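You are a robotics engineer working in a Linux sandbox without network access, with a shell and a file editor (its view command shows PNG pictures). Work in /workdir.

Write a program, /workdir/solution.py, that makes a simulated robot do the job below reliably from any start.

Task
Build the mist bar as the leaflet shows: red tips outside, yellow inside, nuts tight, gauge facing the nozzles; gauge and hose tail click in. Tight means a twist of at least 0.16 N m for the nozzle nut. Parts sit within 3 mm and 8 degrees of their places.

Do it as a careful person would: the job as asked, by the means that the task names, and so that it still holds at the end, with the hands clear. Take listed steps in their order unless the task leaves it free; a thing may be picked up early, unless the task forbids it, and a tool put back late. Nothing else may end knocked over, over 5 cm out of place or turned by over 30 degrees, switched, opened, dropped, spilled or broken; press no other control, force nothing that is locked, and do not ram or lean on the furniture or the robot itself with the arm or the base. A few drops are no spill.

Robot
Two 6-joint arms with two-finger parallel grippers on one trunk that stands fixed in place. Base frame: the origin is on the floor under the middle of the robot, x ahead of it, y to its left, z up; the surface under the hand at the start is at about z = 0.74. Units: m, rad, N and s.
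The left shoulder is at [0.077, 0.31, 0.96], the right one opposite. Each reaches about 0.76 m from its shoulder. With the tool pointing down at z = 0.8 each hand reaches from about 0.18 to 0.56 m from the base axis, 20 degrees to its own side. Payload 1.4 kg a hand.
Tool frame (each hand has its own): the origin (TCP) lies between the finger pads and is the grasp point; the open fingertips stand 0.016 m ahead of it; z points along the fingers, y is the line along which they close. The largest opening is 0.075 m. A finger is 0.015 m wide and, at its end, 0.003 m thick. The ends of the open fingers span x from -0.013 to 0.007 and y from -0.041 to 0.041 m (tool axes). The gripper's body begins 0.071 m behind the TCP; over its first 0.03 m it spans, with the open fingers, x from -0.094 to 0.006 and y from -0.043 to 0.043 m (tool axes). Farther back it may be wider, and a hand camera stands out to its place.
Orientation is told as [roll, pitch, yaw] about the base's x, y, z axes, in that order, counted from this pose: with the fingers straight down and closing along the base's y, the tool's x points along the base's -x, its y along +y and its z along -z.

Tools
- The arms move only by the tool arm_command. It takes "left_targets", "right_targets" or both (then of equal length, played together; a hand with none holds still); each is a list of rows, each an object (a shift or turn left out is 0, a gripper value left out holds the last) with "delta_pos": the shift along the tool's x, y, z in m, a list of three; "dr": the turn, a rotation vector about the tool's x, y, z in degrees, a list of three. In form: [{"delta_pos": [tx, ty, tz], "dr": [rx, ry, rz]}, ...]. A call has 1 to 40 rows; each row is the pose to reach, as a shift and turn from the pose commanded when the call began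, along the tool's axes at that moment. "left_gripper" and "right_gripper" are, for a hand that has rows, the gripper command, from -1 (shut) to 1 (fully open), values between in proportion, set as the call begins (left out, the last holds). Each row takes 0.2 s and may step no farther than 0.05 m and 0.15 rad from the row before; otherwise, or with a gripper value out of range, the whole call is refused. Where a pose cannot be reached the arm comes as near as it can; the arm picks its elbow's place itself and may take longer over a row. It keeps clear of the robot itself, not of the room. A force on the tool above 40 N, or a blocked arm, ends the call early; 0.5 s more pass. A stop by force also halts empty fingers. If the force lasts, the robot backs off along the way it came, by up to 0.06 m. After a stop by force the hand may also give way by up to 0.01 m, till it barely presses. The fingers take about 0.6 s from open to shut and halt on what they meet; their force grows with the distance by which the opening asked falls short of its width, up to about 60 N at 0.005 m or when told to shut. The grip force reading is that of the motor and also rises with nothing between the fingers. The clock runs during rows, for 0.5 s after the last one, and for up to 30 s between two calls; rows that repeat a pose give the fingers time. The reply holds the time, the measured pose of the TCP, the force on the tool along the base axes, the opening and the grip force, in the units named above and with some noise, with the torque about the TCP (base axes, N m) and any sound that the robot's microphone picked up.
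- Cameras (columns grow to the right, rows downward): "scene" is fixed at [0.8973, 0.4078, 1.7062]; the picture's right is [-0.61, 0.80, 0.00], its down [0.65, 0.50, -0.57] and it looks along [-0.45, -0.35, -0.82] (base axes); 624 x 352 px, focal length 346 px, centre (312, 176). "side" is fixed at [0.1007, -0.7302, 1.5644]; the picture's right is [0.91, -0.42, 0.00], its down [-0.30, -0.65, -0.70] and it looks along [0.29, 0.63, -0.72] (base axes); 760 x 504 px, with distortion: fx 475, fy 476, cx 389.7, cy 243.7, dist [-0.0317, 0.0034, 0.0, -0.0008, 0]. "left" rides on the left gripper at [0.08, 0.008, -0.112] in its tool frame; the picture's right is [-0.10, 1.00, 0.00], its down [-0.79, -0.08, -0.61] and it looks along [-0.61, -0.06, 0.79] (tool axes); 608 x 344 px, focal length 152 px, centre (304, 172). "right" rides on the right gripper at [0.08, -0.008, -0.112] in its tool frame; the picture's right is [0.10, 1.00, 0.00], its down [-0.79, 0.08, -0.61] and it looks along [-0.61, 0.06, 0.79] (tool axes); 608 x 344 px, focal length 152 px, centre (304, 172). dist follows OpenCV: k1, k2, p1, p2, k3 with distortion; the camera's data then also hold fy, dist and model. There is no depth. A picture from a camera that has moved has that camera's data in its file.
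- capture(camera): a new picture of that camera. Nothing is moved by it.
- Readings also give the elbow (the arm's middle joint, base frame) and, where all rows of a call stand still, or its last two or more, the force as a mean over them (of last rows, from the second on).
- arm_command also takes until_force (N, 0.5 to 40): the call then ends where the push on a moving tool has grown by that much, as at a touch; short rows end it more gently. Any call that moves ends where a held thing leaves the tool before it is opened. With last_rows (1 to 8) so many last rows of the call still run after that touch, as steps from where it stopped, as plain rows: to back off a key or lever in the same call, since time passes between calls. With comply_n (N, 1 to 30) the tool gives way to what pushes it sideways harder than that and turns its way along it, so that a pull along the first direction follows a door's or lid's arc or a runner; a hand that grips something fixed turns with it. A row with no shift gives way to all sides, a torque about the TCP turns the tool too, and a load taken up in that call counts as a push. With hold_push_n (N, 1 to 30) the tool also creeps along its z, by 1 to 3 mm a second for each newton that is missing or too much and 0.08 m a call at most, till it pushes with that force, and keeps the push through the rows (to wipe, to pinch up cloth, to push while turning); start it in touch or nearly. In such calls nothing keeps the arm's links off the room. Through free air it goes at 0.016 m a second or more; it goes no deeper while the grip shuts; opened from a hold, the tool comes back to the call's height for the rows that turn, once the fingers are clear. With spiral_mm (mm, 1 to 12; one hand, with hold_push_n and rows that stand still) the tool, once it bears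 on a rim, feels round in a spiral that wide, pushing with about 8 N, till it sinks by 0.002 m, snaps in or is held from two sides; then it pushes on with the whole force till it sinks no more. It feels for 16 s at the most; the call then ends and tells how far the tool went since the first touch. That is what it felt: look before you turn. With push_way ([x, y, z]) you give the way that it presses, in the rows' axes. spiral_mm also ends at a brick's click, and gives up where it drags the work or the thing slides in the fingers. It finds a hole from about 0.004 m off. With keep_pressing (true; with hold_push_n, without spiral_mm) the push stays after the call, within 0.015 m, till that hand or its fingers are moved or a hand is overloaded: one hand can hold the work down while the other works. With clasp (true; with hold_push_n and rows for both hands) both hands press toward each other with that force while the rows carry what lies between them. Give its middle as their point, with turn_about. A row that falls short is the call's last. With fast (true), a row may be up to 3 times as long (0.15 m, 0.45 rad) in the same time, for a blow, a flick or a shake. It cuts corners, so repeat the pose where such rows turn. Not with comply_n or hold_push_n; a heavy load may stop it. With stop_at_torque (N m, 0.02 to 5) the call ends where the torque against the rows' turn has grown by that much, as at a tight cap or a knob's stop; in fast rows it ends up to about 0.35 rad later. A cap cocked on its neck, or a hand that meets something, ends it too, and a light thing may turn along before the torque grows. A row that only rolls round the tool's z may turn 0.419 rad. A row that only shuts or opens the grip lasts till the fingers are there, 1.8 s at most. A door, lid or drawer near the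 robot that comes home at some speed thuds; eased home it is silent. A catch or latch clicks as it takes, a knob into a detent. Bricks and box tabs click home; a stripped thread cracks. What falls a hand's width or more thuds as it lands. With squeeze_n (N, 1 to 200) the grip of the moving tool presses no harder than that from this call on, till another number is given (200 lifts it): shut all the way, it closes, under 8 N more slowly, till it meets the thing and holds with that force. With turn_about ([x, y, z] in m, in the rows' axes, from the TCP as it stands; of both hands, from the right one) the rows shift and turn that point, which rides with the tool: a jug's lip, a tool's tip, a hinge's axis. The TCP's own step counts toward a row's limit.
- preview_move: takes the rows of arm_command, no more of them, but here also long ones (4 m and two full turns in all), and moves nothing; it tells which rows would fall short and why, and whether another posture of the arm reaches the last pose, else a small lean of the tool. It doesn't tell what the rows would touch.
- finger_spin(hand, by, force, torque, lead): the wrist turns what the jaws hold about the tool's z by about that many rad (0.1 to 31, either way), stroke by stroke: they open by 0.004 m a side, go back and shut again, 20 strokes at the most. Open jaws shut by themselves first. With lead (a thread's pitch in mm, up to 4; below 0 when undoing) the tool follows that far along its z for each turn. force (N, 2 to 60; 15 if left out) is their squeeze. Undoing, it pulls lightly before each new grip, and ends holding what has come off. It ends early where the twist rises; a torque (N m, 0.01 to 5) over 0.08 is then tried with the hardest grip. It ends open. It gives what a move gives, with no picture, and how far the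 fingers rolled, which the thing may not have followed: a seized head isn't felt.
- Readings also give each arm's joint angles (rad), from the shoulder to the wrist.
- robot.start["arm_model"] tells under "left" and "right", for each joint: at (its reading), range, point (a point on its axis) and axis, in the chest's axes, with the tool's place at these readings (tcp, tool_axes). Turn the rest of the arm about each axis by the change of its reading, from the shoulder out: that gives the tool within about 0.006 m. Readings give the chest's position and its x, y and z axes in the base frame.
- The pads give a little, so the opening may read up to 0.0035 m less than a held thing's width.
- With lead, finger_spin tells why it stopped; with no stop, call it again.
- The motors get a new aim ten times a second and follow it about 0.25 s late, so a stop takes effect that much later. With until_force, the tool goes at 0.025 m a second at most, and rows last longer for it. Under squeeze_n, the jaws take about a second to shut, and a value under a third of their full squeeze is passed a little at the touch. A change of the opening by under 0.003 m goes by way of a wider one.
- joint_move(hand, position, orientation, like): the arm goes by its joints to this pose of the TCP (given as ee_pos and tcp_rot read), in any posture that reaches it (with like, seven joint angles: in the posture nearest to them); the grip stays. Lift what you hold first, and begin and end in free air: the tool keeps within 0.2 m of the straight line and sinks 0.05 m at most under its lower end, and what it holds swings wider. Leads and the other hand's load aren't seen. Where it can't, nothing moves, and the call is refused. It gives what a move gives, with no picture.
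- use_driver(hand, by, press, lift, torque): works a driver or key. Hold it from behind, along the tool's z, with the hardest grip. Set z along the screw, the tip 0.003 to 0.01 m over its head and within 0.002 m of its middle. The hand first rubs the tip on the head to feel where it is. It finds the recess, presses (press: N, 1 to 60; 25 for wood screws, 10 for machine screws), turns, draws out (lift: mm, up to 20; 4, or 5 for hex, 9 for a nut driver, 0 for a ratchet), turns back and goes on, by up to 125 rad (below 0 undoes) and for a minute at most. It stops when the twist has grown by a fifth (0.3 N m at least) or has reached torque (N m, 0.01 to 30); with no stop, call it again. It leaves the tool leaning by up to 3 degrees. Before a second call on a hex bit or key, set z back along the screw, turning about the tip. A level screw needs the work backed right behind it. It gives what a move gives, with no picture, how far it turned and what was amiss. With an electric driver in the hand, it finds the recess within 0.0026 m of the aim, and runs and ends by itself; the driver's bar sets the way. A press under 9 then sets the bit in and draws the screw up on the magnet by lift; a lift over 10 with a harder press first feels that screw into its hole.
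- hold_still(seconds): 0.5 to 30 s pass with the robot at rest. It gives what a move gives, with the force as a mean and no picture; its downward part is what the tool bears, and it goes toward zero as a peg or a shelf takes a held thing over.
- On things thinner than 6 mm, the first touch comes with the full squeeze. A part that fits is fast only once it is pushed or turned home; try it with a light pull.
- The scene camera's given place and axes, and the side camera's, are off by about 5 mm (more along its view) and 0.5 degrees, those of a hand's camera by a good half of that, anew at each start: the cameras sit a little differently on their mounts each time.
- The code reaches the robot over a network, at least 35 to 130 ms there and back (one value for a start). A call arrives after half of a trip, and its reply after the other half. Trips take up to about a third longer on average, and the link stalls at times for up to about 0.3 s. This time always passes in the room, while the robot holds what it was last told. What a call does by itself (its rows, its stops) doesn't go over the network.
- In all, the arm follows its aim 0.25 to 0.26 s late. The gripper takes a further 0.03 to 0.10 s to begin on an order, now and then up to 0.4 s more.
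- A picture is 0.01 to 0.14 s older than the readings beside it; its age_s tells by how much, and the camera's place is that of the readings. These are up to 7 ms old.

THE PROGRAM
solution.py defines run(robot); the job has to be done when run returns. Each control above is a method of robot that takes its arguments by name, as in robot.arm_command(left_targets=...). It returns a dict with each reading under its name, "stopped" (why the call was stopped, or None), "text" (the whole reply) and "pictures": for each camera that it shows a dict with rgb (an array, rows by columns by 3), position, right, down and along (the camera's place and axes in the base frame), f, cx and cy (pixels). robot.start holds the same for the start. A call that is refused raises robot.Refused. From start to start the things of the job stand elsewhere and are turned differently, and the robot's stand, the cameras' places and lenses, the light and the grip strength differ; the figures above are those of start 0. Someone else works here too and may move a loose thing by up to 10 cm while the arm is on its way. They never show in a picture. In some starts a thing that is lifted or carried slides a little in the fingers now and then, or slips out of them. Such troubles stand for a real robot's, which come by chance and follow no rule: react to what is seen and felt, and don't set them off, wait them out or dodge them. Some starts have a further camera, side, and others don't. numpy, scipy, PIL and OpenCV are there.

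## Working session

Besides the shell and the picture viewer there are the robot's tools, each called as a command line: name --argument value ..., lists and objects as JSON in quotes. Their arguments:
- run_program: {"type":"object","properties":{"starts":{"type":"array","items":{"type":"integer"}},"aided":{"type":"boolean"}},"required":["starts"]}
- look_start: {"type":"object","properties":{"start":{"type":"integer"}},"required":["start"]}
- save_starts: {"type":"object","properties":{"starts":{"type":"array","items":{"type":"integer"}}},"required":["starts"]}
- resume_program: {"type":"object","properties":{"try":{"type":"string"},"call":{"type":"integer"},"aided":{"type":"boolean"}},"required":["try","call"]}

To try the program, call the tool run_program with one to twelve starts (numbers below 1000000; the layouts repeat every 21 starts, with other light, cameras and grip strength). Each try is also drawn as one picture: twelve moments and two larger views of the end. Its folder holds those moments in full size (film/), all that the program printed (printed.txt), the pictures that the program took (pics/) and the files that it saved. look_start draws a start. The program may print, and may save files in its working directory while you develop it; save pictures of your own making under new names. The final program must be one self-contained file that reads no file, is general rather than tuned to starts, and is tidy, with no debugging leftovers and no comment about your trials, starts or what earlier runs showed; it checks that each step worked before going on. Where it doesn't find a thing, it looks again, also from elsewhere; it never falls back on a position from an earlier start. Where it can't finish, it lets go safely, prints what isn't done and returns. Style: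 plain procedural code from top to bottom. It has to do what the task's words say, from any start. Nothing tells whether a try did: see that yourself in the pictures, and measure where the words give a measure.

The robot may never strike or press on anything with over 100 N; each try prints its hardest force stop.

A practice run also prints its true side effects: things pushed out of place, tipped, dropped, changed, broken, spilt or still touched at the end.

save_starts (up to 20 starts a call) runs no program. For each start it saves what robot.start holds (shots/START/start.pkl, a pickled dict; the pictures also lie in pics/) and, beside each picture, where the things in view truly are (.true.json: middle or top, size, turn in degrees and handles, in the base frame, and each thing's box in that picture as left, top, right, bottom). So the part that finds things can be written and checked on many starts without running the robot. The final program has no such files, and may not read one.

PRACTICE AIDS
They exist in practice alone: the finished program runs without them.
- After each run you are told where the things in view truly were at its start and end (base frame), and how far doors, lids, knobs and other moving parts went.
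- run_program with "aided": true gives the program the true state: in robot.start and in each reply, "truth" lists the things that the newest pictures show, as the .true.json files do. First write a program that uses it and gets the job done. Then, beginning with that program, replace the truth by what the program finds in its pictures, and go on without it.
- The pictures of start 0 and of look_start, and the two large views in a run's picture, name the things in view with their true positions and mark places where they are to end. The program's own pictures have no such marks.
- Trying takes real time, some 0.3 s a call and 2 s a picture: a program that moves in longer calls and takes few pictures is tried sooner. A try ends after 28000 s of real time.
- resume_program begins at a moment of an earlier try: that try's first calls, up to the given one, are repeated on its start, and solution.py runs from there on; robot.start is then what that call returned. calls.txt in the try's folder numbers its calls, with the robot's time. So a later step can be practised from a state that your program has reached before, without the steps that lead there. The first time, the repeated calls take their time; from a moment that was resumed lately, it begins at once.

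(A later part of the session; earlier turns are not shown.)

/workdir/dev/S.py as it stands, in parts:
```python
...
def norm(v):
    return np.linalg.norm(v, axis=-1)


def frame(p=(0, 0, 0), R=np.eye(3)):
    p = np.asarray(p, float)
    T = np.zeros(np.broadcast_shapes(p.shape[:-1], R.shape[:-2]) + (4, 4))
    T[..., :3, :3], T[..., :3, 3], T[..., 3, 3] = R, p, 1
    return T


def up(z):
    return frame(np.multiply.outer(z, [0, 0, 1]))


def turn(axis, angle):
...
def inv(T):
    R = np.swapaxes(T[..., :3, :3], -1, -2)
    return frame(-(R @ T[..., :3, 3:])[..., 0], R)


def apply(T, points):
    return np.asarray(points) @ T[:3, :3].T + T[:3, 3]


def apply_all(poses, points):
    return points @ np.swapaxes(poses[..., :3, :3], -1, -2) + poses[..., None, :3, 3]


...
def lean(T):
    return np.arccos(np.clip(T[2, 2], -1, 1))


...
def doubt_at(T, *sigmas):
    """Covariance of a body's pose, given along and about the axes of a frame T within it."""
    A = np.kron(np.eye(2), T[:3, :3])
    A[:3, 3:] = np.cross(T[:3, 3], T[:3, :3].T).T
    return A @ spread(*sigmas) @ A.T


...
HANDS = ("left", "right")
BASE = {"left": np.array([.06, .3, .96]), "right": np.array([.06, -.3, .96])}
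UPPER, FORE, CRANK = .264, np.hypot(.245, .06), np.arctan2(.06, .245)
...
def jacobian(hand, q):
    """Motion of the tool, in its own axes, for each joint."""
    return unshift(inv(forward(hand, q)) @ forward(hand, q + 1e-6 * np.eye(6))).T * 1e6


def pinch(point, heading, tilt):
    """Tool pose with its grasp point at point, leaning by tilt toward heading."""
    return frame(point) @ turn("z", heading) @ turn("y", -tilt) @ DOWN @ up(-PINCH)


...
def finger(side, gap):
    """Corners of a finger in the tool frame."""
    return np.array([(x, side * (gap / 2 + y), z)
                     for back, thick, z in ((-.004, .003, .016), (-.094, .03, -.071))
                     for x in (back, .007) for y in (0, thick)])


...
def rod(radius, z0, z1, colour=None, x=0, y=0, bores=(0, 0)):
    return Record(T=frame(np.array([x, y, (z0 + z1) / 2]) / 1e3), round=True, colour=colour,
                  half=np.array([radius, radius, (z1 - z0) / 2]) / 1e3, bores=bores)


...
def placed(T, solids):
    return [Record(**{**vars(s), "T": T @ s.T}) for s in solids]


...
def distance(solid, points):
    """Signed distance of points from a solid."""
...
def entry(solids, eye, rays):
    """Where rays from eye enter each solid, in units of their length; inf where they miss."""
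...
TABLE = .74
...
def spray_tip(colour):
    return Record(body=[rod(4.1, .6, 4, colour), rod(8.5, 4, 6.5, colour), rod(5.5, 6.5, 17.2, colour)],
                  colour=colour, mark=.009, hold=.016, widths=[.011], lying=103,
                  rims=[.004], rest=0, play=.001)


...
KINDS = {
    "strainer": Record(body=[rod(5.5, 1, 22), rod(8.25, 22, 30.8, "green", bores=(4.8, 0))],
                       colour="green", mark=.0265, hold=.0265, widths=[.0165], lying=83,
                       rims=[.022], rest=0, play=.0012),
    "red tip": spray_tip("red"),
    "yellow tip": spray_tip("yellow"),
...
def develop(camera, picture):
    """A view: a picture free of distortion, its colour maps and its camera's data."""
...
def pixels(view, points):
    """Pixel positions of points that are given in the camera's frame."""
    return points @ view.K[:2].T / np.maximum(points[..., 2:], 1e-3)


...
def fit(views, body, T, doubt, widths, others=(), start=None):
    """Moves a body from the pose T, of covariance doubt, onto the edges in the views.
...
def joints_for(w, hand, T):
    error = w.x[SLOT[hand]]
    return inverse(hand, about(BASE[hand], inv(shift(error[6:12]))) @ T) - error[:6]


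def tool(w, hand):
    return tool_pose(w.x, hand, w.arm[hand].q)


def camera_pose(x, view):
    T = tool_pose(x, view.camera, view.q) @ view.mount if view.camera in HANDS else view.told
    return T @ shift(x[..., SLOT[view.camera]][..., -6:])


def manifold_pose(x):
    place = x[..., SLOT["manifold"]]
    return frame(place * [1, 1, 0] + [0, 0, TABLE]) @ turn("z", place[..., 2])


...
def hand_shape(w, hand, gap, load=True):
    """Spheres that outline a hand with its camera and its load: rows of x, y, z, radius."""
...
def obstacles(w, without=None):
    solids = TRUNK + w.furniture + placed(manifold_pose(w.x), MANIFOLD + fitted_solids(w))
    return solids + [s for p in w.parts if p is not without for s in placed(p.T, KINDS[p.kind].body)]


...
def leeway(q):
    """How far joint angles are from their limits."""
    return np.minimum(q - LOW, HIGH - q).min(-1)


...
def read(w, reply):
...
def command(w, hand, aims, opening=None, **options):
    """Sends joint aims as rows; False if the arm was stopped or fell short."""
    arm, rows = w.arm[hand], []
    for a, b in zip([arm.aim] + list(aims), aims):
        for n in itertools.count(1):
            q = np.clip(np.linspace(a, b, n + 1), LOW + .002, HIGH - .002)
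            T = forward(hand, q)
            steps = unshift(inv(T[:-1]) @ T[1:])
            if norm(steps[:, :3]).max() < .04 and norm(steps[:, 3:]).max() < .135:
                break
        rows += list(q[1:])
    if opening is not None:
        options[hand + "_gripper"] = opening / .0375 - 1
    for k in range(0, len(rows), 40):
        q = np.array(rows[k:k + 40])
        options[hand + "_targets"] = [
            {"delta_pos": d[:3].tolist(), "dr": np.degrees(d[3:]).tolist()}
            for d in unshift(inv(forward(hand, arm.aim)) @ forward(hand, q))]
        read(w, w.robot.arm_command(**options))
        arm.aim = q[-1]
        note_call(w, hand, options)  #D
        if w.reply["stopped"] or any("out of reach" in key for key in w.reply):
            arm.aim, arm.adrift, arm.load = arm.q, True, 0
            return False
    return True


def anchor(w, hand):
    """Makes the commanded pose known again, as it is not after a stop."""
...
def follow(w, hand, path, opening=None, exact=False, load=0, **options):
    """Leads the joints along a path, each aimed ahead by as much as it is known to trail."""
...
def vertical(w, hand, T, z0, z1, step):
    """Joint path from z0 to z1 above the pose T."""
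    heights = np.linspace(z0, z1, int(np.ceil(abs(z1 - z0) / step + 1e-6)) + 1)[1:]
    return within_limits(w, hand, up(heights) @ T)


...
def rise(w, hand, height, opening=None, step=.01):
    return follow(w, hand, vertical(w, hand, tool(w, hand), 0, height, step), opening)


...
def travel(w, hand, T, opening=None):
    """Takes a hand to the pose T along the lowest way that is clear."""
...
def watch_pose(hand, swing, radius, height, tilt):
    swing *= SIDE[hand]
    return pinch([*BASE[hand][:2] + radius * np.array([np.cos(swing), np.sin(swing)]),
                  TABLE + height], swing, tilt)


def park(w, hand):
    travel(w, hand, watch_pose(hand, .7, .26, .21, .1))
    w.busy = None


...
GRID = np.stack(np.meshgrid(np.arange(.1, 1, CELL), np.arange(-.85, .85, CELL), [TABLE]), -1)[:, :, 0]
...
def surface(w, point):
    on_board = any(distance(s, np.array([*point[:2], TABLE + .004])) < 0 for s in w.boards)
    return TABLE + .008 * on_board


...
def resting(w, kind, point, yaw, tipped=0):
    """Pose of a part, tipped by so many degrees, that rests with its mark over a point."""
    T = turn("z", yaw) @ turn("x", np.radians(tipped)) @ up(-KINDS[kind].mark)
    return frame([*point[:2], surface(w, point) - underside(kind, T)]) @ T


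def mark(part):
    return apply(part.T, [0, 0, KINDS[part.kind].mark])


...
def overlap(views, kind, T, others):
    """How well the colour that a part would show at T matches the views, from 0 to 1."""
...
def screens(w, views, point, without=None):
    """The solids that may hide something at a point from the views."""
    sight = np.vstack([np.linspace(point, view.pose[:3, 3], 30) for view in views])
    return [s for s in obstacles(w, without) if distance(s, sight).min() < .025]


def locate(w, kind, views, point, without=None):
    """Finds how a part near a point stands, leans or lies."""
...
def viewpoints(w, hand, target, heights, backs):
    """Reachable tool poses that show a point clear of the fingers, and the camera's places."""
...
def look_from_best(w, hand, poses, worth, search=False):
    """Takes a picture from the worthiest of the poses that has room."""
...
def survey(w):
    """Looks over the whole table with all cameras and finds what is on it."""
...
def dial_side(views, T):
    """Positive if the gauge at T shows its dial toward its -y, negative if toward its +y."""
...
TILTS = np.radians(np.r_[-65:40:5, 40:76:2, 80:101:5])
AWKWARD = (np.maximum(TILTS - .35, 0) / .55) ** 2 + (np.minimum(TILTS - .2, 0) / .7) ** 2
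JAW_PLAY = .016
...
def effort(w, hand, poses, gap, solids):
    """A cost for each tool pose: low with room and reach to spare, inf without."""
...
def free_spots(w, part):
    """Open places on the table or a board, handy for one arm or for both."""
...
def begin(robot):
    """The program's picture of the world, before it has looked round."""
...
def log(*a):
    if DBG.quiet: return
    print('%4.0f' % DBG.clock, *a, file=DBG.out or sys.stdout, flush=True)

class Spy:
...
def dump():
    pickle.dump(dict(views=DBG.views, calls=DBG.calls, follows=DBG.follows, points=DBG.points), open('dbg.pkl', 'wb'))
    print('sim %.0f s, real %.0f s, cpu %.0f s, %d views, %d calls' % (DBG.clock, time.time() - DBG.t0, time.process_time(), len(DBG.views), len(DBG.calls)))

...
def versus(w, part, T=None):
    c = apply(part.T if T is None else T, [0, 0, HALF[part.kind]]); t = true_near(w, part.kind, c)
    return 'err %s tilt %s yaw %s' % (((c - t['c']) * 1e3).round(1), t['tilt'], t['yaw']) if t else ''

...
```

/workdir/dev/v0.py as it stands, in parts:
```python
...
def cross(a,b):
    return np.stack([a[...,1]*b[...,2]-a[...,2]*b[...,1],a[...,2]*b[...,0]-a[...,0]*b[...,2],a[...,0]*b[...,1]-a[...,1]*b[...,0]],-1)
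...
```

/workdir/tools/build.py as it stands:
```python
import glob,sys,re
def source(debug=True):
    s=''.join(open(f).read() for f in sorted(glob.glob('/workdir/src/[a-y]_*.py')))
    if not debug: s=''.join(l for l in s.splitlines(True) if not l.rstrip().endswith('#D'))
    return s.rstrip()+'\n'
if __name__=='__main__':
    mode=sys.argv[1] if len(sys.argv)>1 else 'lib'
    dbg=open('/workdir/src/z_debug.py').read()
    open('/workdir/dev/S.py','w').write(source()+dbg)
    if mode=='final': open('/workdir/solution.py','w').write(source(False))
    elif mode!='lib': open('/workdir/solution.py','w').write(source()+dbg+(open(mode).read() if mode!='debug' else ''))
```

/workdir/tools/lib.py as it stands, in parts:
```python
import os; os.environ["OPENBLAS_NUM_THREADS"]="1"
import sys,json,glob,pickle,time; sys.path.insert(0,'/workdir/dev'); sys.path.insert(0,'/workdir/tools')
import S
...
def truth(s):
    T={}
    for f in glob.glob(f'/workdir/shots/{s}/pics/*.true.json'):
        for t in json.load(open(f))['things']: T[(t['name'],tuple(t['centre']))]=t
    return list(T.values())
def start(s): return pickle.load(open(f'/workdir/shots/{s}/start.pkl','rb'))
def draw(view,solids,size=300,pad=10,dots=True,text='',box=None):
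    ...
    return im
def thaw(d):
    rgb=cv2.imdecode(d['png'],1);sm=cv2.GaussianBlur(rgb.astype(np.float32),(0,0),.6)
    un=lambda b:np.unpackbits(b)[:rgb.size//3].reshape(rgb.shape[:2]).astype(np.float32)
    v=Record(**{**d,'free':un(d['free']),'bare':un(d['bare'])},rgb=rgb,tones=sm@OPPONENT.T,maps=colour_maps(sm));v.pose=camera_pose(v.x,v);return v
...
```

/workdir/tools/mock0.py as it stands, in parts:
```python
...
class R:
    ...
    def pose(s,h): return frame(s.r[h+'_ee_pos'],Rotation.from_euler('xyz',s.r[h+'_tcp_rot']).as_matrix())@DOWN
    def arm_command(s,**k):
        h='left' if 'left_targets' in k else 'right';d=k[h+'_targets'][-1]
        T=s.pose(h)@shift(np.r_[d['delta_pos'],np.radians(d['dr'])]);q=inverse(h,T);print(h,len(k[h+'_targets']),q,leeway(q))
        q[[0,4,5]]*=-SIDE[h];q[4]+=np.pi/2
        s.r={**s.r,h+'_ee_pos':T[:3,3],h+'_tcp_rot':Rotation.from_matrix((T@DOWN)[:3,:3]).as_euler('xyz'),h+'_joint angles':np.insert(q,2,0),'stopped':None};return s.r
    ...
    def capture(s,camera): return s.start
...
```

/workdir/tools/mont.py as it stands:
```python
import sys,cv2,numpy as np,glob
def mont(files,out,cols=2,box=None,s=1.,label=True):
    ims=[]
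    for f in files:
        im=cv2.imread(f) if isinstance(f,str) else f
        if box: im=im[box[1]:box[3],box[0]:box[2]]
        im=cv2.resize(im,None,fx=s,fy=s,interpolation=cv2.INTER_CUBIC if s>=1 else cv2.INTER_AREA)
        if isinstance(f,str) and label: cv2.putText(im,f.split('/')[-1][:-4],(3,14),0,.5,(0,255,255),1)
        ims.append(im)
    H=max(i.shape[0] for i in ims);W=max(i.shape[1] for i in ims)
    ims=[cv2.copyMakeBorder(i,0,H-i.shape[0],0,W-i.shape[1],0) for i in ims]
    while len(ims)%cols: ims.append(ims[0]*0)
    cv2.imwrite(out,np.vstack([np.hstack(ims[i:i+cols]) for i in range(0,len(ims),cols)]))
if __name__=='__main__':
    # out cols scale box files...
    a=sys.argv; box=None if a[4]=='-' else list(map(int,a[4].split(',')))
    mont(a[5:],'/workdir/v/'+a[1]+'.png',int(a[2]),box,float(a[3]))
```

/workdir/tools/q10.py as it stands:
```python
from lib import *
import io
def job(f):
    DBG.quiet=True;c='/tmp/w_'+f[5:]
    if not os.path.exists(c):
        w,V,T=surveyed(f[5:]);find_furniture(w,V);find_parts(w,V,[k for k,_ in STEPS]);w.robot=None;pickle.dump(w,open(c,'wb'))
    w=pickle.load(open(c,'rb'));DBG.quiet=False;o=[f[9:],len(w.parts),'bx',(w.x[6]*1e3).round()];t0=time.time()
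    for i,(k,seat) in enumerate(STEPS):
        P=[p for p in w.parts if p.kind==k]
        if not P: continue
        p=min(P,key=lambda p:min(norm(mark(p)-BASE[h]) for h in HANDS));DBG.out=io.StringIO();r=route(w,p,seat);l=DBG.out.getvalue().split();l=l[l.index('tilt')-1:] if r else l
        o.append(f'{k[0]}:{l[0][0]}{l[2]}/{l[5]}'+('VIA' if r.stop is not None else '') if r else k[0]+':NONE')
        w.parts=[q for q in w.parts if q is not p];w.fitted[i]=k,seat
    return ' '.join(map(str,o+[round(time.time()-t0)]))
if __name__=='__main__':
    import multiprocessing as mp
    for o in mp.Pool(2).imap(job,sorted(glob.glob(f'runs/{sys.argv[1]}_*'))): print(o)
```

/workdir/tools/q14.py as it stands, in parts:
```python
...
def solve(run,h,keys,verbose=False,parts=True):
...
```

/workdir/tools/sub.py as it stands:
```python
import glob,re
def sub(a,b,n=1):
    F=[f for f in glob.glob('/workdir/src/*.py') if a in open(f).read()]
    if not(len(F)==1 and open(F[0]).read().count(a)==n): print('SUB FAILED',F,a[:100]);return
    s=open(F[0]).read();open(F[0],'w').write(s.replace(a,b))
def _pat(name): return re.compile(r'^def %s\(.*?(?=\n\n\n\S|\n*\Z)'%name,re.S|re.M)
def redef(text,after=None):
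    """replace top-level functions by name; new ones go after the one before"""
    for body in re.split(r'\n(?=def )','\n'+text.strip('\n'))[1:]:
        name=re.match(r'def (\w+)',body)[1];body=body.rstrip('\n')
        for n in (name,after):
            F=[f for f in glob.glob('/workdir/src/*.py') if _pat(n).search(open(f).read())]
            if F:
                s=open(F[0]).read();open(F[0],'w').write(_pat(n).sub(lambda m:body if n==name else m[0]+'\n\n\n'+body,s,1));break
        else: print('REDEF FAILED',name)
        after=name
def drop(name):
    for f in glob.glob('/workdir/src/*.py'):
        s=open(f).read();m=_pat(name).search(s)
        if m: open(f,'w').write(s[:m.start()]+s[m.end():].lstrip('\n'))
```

```bash
cd /workdir; cp -r src /tmp/src_015; cat > /tmp/e1.py <<'E'
import sys;sys.path.insert(0,'/workdir/tools')
from sub import *
sub("rod(5.5, 6.5, 17.2, colour)","rod(5.25, 6.5, 17.9, colour)")
sub('''        read(w, w.robot.arm_command(**options))
        arm.aim = q[-1]
''','''        try:
            read(w, w.robot.arm_command(**options))
        except w.robot.Refused:
            log("   REFUSED", sys.exc_info()[1])  #D
            return False
        arm.aim = q[-1]
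''')
redef('''
def inch(w, hand, step, shares=(.6, 1), opening=None, **options):
    """Moves some joints by a small step, while the others rest in the middle of their friction."""
    arm = w.arm[hand]
    lead = np.where(step, arm.trail[np.greater(step, 0) * 1, range(6)], arm.trail.mean(0))
    arm.load = 0
    return command(w, hand, [arm.q + lead + share * step for share in shares], opening, **options)


def nudge(w, hand, point, goal):
    """Brings a point of the tool to a goal close by, by three joints; returns the miss."""
    joints, step, gain = [1, 3, 4], np.zeros(6), np.full(3, -.002)
    for attempt in range(9):
        T, J = tool(w, hand), jacobian(hand, w.arm[hand].q)[:, joints]
        J, miss = T[:3, :3] @ (J[:3] + np.cross(J[3:].T, point).T), goal - apply(T, point)
        need = np.linalg.solve(J, miss)
        far = np.abs(need) * norm(J.T) > np.array([.0007, .0005, .0004]) * (1 + attempt / 8)
        if not far.any() or attempt == 8 or w.arm[hand].adrift:
            log("     nudge", attempt, (miss * 1e3).round(1), (gain * 1e3).round(1))  #D
            return norm(miss)
        gain += .5 * np.clip(need * np.sign(step[joints]), -.006, .003)
        step[joints] = far * need
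        trail = w.arm[hand].trail.copy()
        w.arm[hand].trail[:, joints] += [-gain, gain]
        inch(w, hand, step)
        w.arm[hand].trail = trail
''','follow')
redef('''
def inch(w, hand, step, extra=0):
    """Moves some joints by a small step, while the others rest in the middle of their friction."""
    arm = w.arm[hand]
    lead = arm.trail.mean(0) + np.sign(step) * (np.diff(arm.trail, axis=0)[0] / 2 + extra)
    arm.load = 0
    return command(w, hand, [arm.q + lead + share * step for share in (.6, 1)])


def nudge(w, hand, point, goal):
    """Brings a point of the tool to a goal close by, by three joints; returns the miss."""
    joints, step, extra = [1, 3, 4], np.zeros(6), np.full(6, -.002)
    for attempt in range(9):
        T, J = tool(w, hand), jacobian(hand, w.arm[hand].q)[:, joints]
        J, miss = T[:3, :3] @ (J[:3] + np.cross(J[3:].T, point).T), goal - apply(T, point)
        need = np.linalg.solve(J, miss)
        far = np.abs(need) * norm(J.T) > np.array([.0007, .0005, .0004]) * (1 + attempt / 8)
        if not far.any() or attempt == 8 or w.arm[hand].adrift:
            break
        extra[joints] += .5 * np.clip(need * np.sign(step[joints]), -.006, .003)
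        step[joints] = far * need
        inch(w, hand, step, extra)
    log("     nudge", attempt, (miss * 1e3).round(1), (extra[joints] * 1e3).round(1))  #D
    return norm(miss)


def grip(w, hand, opening, rows=3, **options):
    """Eases the arm where it stands and works the fingers; returns their opening."""
    arm = w.arm[hand]
    arm.load = 0
    command(w, hand, [arm.q + arm.trail.mean(0)] * rows, opening, **options)
    return arm.gap


def refine(w, part, views, sigma, widths):
    """Fits a part afresh near where it is believed to be; False if it is seen to be gone."""
    for view in views:
        view.pose = camera_pose(w.x, view)
    spec, others = KINDS[part.kind], screens(w, views, mark(part), part)
    wobble = .001 if part.upright else 25 * sigma
    if part.upright:
        yaw = np.arctan2(part.T[1, 0], part.T[0, 0])
        part.T = frame(mark(part)) @ turn("z", yaw) @ up(-spec.mark)
    doubt = doubt_at(inv(part.T) @ frame(mark(part)), [sigma] * 3, wobble, wobble, 25 * sigma)
    found = fit(views, spec.body, part.T, doubt, widths, others)
    share = overlap(views[-1:], part.kind, found.T, others)
    log("   refine", part.kind, "%.2f %.2f" % (found.score, share), ((found.T - part.T)[:3, 3] * 1e3).round(1))  #D
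    there = share + found.score > .5
    if there:
        part.T = found.T
    return there or hidden(w, part, views[-1].pose[:3, 3])


def hidden(w, part, eyes):
    """From which of the places something else hides a part."""
    sights = (eyes - mark(part)).reshape(-1, 3)
    return (entry(obstacles(w, part), mark(part), sights) < 1).any(0).reshape(eyes.shape[:-1])


def look_at(w, hand, part, views):
    """Adds a close view of a part, from a side that the views so far lack."""
    gauge = part.kind == "gauge"
    target = apply(part.T, [0, 0, .04]) if gauge else mark(part)
    poses, eyes = viewpoints(w, hand, target, (.045, .07, .1), (-.02, .02, .06, .11, .16))
    reach = norm(eyes - target)
    way = (eyes - target) / reach[:, None]
    worth = -6 * np.maximum(reach, .13) + .6 * np.minimum(way[:, 2], .65) - hidden(w, part, eyes)
    worth -= .1 * norm(joints_for(w, hand, poses) - w.arm[hand].q)
    before = np.array([view.pose[:3, 3] for view in views] or [BASE[hand] + [0, 0, .2]]) - target
    worth += np.minimum(norm(way[:, None] - before / norm(before)[:, None]).min(1), .8 if views else .4)
    worth += gauge * np.minimum(np.abs(way @ part.T[:3, 1]), .65) * 2
    views.append(look_from_best(w, hand, poses, worth))
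    for view in views:
        view.pose = camera_pose(w.x, view)


def inspect(w, hand, part):
    """Measures a part from close by, from two or more sides; False if it is not there."""
    views = []
    look_at(w, hand, part, views)
    while len(views) < 5:
        look_at(w, hand, part, views)
        found = locate(w, part.kind, views, mark(part), part)
        log("   locate", part.kind, "%.2f %.2f %.2f" % (found.merit, found.score, found.overlap), round(np.degrees(lean(found.T))), versus(w, found))  #D
        if found.overlap > .35:
            part.T, part.upright, part.views = found.T, found.upright, views
            side = dial_side(views, part.T) if part.kind == "gauge" else 1
            part.T = part.T @ turn("z", np.pi * (side < 0))
            if found.merit > 1.3 - .1 * len(views) and (abs(side) > .2 or len(views) == 5):
                return True
        elif len(views) > 2:
            break
    return False


def grasps(kind, roll=0):
    """Tool poses in a part's frame, by side and tilt."""
    sides = np.linspace(0, 2 * np.pi, 4 if kind == "gauge" else 36, endpoint=False)
    return pinch([0, 0, KINDS[kind].hold], sides[:, None], TILTS) @ turn("z", roll)


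def off_surface(w, poses, point, gap):
    """The poses, raised as far as keeps the open fingertips off the surface under a point."""
    lowest = apply_all(poses, np.vstack([finger(side, gap)[:4] for side in (-1, 1)]))[..., 2].min(-1)
    return up(np.maximum(surface(w, point) + .0005 - lowest, 0)) @ poses


def efforts(w, part, T, roll=0):
    """The cost of each grasp of a part at the pose T, by hand, side and tilt."""
    spec, solids, poses = KINDS[part.kind], obstacles(w, part), T @ grasps(part.kind, roll)
    cost = np.full((2,) + poses.shape[:2], np.inf)
    for (i, hand), (k, width) in itertools.product(enumerate(HANDS), enumerate(spec.widths)):
        lifted = off_surface(w, poses, apply(T, [0, 0, spec.hold]), width + JAW_PLAY)
        lift, slant = (lifted - poses)[..., 2, 3], poses[..., 2, 1] ** 2
        some = ((lift < .008) & (slant < .25 + .3 * abs(roll))
                & (np.arange(len(poses)) % len(spec.widths) == k)[:, None])
        cost[i, some] = (400 * lift + 20 * slant)[some] + effort(w, hand, lifted[some], width + JAW_PLAY, solids)
    return cost


def first_efforts(w, part):
    """The cost of each grasp of a part where it is, and the roll of the hand that goes with it.

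    Rolled, the hand keeps its camera off the table at a flatter slope and so reaches farther."""
    rolls, tables = np.array([0, -.2, .2, -.35, .35, -.5, .5, -.65, .65, -.8, .8]), []
    for roll in rolls:
        poses, cost = part.T @ grasps(part.kind, roll), efforts(w, part, part.T, roll)
        for i, hand in enumerate(HANDS):
            cost[i] += 2 * hidden(w, part, (poses @ w.arm[hand].mount)[..., :3, 3])
        for hand, T in part.troubles:
            unlike = norm(norm(poses[..., :3, :3] - T[:3, :3]))
            cost[HANDS.index(hand)] += 1.5 * np.exp(-(unlike / .5) ** 2)
        tables.append(cost)
        if tables[0].min() < 3:
            break
    return np.min(tables, 0), rolls[np.argmin(tables, 0)]


def route(w, part, seat):
    """The first leg of the easiest way to a seat: a hand, its grasp, and a stopover if any."""
    first, rolls = first_efforts(w, part)
    if not np.isfinite(first).any():
        return None
    stops, tables = [part.T, None], [first, efforts(w, part, manifold_pose(w.x) @ seat) + AWKWARD]
    gauge, yaws = part.kind == "gauge", np.arange(12) * np.pi / 6
    standing = [(yaw, 0) for yaw in (yaws if gauge else [0])]
    toll = 7 if gauge else 4
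    for ways, enough in (([], toll + 2), (standing, 2 * toll + 7),
                         ([(yaw, KINDS[part.kind].lying) for yaw in yaws], np.inf)):
        for spot, way in itertools.product(free_spots(w, part) if ways else [], ways):
            stops.append(resting(w, part.kind, spot, *way))
            tables.append(efforts(w, part, stops[-1]) + toll / 2)
        costs = np.array([t if gauge else t.min(1, keepdims=True) for t in tables])
        legs = np.array([(c + costs).min((1, 2, 3)) for c in costs])
        rest = np.where(np.arange(len(stops)) == 1, 0, np.inf)
        for _ in range(3):
            rest[2:] = (legs + rest).min(1)[2:]
        if (legs[0] + rest).min() < first.min() + enough:
            stop = np.argmin(legs[0] + rest)
            best = np.unravel_index(np.argmin(first + costs[stop]), first.shape)
            log("   route", part.kind, HANDS[best[0]], "tilt", round(np.degrees(TILTS[best[2]])), "cost %.1f %.1f" % (first[best], (legs[0] + rest).min()), "roll", rolls[best], "" if stop == 1 else "VIA %s %d" % (stops[stop][:3, 3].round(3), np.degrees(lean(stops[stop]))))  #D
            return Record(hand=HANDS[best[0]], grasp=grasps(part.kind, rolls[best])[best[1:]], stop=stops[stop])
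    return None
''')
E
python /tmp/e1.py; sed -i 's/^def thaw(d):/def thaw(d):\n    d=d if len(d["x"])==51 else dict(d,x=np.zeros(51))/' tools/lib.py; python tools/build.py; rm -f /tmp/w_*; sed -i "s|f'{k\[0\]}:{l\[0\]\[0\]}{l\[2\]}/{l\[5\]}'|f'{k[0]}:{l[0][0]}{l[2]}/{l[5]}'+('R'+l[7] if float(l[7]) else '')|" tools/q10.py; time python tools/q10.py 011
```

```text
start0 14 bx -11.0 s:l20/0.1 s:l25/0.2 s:r35/0.5 s:l44/1.2 r:l20/0.1 r:l35/0.7 y:r25/0.1 y:l40/0.7 n:l20/0.2 n:r20/0.2 n:r20/0.2 n:r48/1.5 h:r25/0.2 g:l-35/5.0 8
start10 14 bx -1.0 s:l25/0.2 s:l25/0.2 s:l30/0.3 s:l35/0.5 r:l20/0.3 r:l42/1.8 y:l25/0.2 y:l30/0.4 n:r46/1.4 n:l25/0.3 n:r35/0.4 n:l44/1.3 h:r40/0.7 g:l15/7.9VIA 10
start12 14 bx -1.0 s:l25/0.2 s:l35/0.4 s:l42/0.7 s:l50/1.7 r:l25/0.2 r:r48/1.6 y:r25/0.3 y:l42/0.9 n:r20/0.1 n:r25/0.3 n:r35/0.9 n:r48/1.5 h:l40/0.5 g:l64/8.9VIA 14
start14 14 bx -2.0 s:r44/0.8 s:r42/0.7 s:l42/0.7 s:l35/0.4 r:l58/5.0 r:l46/1.3 y:l50/1.5 y:l42/0.8 n:r40/0.7 n:r44/0.9 n:l44/1.1 n:r52/1.9 h:r35/0.5 g:l58/2.1 4
start16 14 bx -11.0 s:r20/0.1 s:l44/0.8 s:l40/0.7 s:l52/2.2 r:r30/0.6 r:l30/0.5 y:r25/0.2 y:l58/10.4R0.65 n:r30/0.6 n:r15/0.2 n:r20/0.2 n:r25/0.4 h:r15/0.1 g:l50/1.3 7
start17 14 bx 4.0 s:r20/0.1 s:r30/0.2 s:r25/0.2 s:l46/1.2 r:r25/0.2 r:l25/2.2 y:r40/0.6 y:r15/0.1 n:r15/0.2 n:r15/0.1 n:r10/0.4 n:r30/0.3 h:r10/0.1 g:r35/0.9 11
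start2 14 bx 9.0 s:l-45/4.0 s:l20/0.1 s:l25/0.2 s:l30/0.3 r:l20/0.1 r:r20/0.2 y:l20/0.1 y:l25/0.3 n:l15/0.1 n:r25/0.4 n:r20/0.6 n:r35/2.2 h:NONE g:l20/8.1VIA 16
start20 14 bx 4.0 s:l25/0.2 s:l20/0.2 s:l20/0.1 s:l20/0.1 r:l20/0.2 r:l25/0.7 y:l25/0.8 y:NONE n:l25/0.2 n:l25/0.2 n:l40/0.7 n:r58/5.5 h:r44/0.8 g:l15/2.8 9
start3 14 bx 3.0 s:l15/0.2 s:l20/0.1 s:l25/0.6 s:l30/1.2 r:l15/0.1 r:l20/0.6 y:l15/0.1 y:l20/0.4 n:l35/0.5 n:r30/0.7 n:r25/0.2 n:r20/0.2 h:r30/0.3 g:l35/7.5VIA 16
start5 14 bx -4.0 s:l20/0.4 s:l20/0.2 s:l25/0.2 s:l30/0.3 r:l20/0.1 r:l30/0.3 y:l25/0.2 y:l25/0.2 n:l20/0.2 n:r42/1.0 n:r35/0.6 n:r25/0.6 h:l58/4.1 g:l5/7.8VIA 12
start8 14 bx -1.0 s:l20/0.1 s:r30/0.3 s:l56/1.7 s:l66/9.7R0.65 r:l52/2.0 r:l54/9.9R-0.5 y:l20/0.2 y:l54/2.2 n:l20/0.2 n:l20/0.2 n:r20/0.1 n:r10/0.4 h:l20/0.1 g:NONE 15
start9 14 bx -2.0 s:r35/0.4 s:r15/0.2 s:l52/6.4 s:l25/0.2 r:l0/11.0R-0.2VIA r:l25/0.3 y:r15/0.1 y:r20/0.2 n:r5/0.3 n:r10/0.2 n:r10/0.1 n:r10/0.2 h:r15/0.1 g:l46/1.6 18
real	3m39.510s
user	7m6.567s
sys	0m1.088s
```

```bash
cd /workdir; cat > dev/m_env.py <<'E'

def run(robot):
    w = begin(Spy(robot)); h = 'right'; arm = w.arm[h]
    try:
        for hand in HANDS: park(w, hand)
        survey(w)
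        shape = hand_shape(w, h, .01)
        for tilt, roll in ((.3, 0), (.9, 0), (1.1, 0), (1.3, 0), (1.2, .6), (1.2, -.6), (1.25, 1.)):
            P = np.array([watch_pose(h, s, r, .0, tilt) @ turn('z', roll) for s in np.arange(-.3, .9, .04) for r in np.arange(.4, .7, .02)])
            P = up(TABLE - (apply_all(P, shape[:, :3])[..., 2] - shape[:, 3]).min(1)) @ P
            P = np.array([up(surface(w, apply(T, shape[np.argmin(apply(T, shape[:, :3])[:, 2] - shape[:, 3]), :3])) - TABLE) @ T for T in P])
            P = P[leeway(joints_for(w, h, P)) > .1]
            low = np.argmin(apply(P[0], shape[:, :3])[:, 2] - shape[:, 3]); sol = [s for s in obstacles(w) if not any(np.allclose(s.T, b.T) for b in w.boards)]
            def score(T):
                p = apply(T, shape[:, :3]); c = np.unravel_index(norm(GRID - p[low]).argmin(), w.table.shape)
                return min([w.table[c] - .02] + [(distance(s, p) - shape[:, 3]).min() for s in sol] + [abs((np.abs(apply(inv(b.T), p[low])) - b.half)[:2].max()) for b in w.boards])
            T = max(P, key=score); travel(w, h, up(.015) @ T, .01); Z = []
            for z in np.arange(.01, -.026, -.005):
                ok = follow(w, h, vertical(w, h, T, z + .005, z, .003)); p = apply(tool(w, h), shape[low, :3]); Z.append(round((p[2] - shape[low, 3] - surface(w, p)) * 1e3, 1))
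                if not ok: break
            print(tilt, roll, 'room %.3f' % score(T), shape[low], np.array(Z), w.reply[h + '_ft_force']); rise(w, h, .05)
        for k, c in enumerate(('scene', 'side')):
            if c in w.fixed: cv2.imwrite(c + '.png', robot.capture(camera=c)['pictures'][c]['rgb'][..., ::-1])
        travel(w, h, watch_pose(h, .4, .68, .1, 1.), .01); q = arm.q.copy()
        for bend in (.4, .3, .2, .15, .1, .07, .045):
            d = CRANK + bend - q[2]; q = q + [0, -d / 2, d, -d / 2, 0, 0]; ok = follow(w, h, [q], exact=True)
            print(bend, ok, (arm.q - q).round(3), round(norm((tool(w, h)[:3, 3] - BASE[h])[:2]), 4))
            if not ok: anchor(w, h)
    except Exception: traceback.print_exc(file=sys.stdout)
    dump()
E
python tools/build.py dev/m_env.py
```

```text
(no output)
```

run_program --starts '[0]' --aided true

```text
start 0: the program ran to its end; ended at 331 s after 150 calls; force stops 0; side effects: none; picture: runs/017_start0/film.png
truly, at the start (base frame, m): mist bar manifold middle [0.515, -0.003, 0.775], turned -89.0 degrees; nozzle strainer middle [0.389, 0.36, 0.763], turned 25.0 degrees; red spray tip middle [0.577, 0.3, 0.757], turned 30.0 degrees; nozzle strainer middle [0.445, 0.447, 0.755], turned -31.0 degrees; yellow spray tip middle [0.685, 0.311, 0.749], turned 150.0 degrees; nozzle strainer middle [0.644, 0.028, 0.755], turned 170.0 degrees; yellow spray tip middle [0.383, 0.085, 0.749], turned -127.0 degrees; nozzle strainer middle [0.647, -0.08, 0.755], turned 105.0 degrees; red spray tip middle [0.351, 0.352, 0.749], turned -7.0 degrees; nozzle nut middle [0.443, -0.507, 0.751], turned -22.0 degrees; nozzle nut middle [0.364, -0.11, 0.751], turned -134.0 degrees; nozzle nut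 middle [0.454, -0.357, 0.759], turned -179.0 degrees; nozzle nut middle [0.517, -0.158, 0.756], turned -148.0 degrees; pressure gauge middle [0.631, 0.211, 0.787], turned -133.0 degrees; hose tail middle [0.344, -0.245, 0.768], turned 63.0 degrees; white fittings board middle [0.507, -0.295, 0.749], turned -90.0 degrees
truly, at the end (base frame, m): mist bar manifold middle [0.515, -0.003, 0.775], turned -89.0 degrees; nozzle strainer middle [0.389, 0.36, 0.763], turned 25.0 degrees; red spray tip middle [0.577, 0.3, 0.757], turned 30.0 degrees; nozzle strainer middle [0.445, 0.447, 0.755], turned -31.0 degrees; yellow spray tip middle [0.685, 0.311, 0.749], turned 150.0 degrees; nozzle strainer middle [0.644, 0.028, 0.755], turned 170.0 degrees; yellow spray tip middle [0.383, 0.085, 0.749], turned -127.0 degrees; nozzle strainer middle [0.647, -0.08, 0.755], turned 105.0 degrees; red spray tip middle [0.351, 0.352, 0.749], turned -7.0 degrees; nozzle nut middle [0.443, -0.507, 0.751], turned -22.0 degrees; nozzle nut middle [0.364, -0.11, 0.751], turned -134.0 degrees; nozzle nut middle [0.454, -0.357, 0.759], turned -179.0 degrees; nozzle nut middle [0.517, -0.158, 0.756], turned -148.0 degrees; pressure gauge middle [0.631, 0.211, 0.787], turned -133.0 degrees; hose tail middle [0.344, -0.245, 0.768], turned 63.0 degrees; white fittings board middle [0.507, -0.295, 0.749], turned -90.0 degrees
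0.3 0 room 0.070 [ 0.007 -0.005  0.016  0.   ] [6.1 4.1 3.2 3.3 2.2 2.3 2.1 1.8] [-2.8, 0.8, 9.3]
0.9 0 room 0.081 [ 0.007 -0.005  0.016  0.   ] [16.1 12.6  6.3  6.   3.8  3.3  3.   3. ] [-8.7, 0.6, 6.5]
1.1 0 room 0.061 [ 0.088 -0.008 -0.122  0.018] [15.2  6.2  1.7 -2.1 -2.1 -2.6 -2.9 -3.2] [-5.3, 2.3, 8.9]
1.3 0 room 0.067 [ 0.088 -0.008 -0.122  0.018] [11.9  7.3  1.3 -0.7 -0.8 -1.2 -1.1 -2. ] [-7.8, 1.9, 9.5]
1.2 0.6 room 0.072 [ 0.088 -0.008 -0.122  0.018] [11.4  6.2  1.5  0.1 -0.  -0.9 -0.9 -1.2] [-5.0, 0.7, 8.6]
1.2 -0.6 room 0.071 [ 0.088 -0.008 -0.122  0.018] [11.1  5.7  0.6  0.6 -0.1 -0.4 -0.4 -1.1] [-5.9, 3.4, 8.8]
1.25 1.0 room 0.072 [ 0.088 -0.008 -0.122  0.018] [ 9.8  4.7  2.1  0.6  0.3  0.  -0.5 -0.7] [-8.5, 2.6, 10.5]
0.4 True [-0.    -0.006  0.007 -0.003 -0.    -0.   ] 0.7107
0.3 True [-0.    -0.01   0.02  -0.014 -0.001 -0.001] 0.7151
0.2 True [ 0.     0.006 -0.011  0.01   0.002 -0.002] 0.7177
0.15 True [ 0.001 -0.006  0.014  0.001  0.001  0.001] 0.7178
0.1 True [ 0.    -0.025  0.072 -0.031 -0.001 -0.002] 0.7168
0.07 True [ 0.    -0.013  0.034 -0.015  0.001 -0.002] 0.7193
0.045 True [ 0.001  0.015  0.012  0.012  0.003 -0.001] 0.715
sim 331 s, real 240 s, cpu 83 s, 32 views, 114 calls
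```

```bash
cd /workdir; python - <<'E'
import sys;sys.path.insert(0,'tools')
from lib import *
ims=[]
for s,kind in ((2,'hose'),(8,'gauge'),(20,'yellow'),(9,'red'),(15,'strainer'),(5,'hose')):
    v=develop('scene',start(s)['pictures']['scene']);v.pose=v.told
    T=[t for t in truth(s) if kind in t['name']];t=max(T,key=lambda t:min(norm((t['centre']-BASE[h])[:2]) for h in HANDS));print(s,[(t['centre'],t['tilt'],t['yaw']) for t in T])
    u=pixels(v,apply(inv(v.pose),t['centre'])).astype(int)
    ims.append(draw(v,placed(frame(t['centre']),[rod(25,0,1)]),480,text=str(s),box=(max(0,u[0]-60),max(0,u[1]-50),u[0]+60,u[1]+50)))
os.remove('v/a.png');mont(ims,'v/a.png',3)
E
```

```text
2 [([0.629, -0.249, 0.776], 0, 22.0)]
8 [([0.795, 0.178, 0.787], 0, 120.0)]
20 [([0.796, 0.43, 0.749], 0, 124.0), ([0.644, 0.316, 0.757], 0, 37.0)]
9 [([0.552, 0.063, 0.749], 0, -75.0), ([0.444, 0.163, 0.757], 0, 148.0)]
15 [([0.594, 0.37, 0.763], 0, -104.0), ([0.418, 0.454, 0.755], 0, -61.0), ([0.424, 0.403, 0.763], 0, 162.0), ([0.696, 0.013, 0.755], 0, -155.0)]
5 [([0.318, -0.134, 0.752], 90, -84.0)]
```

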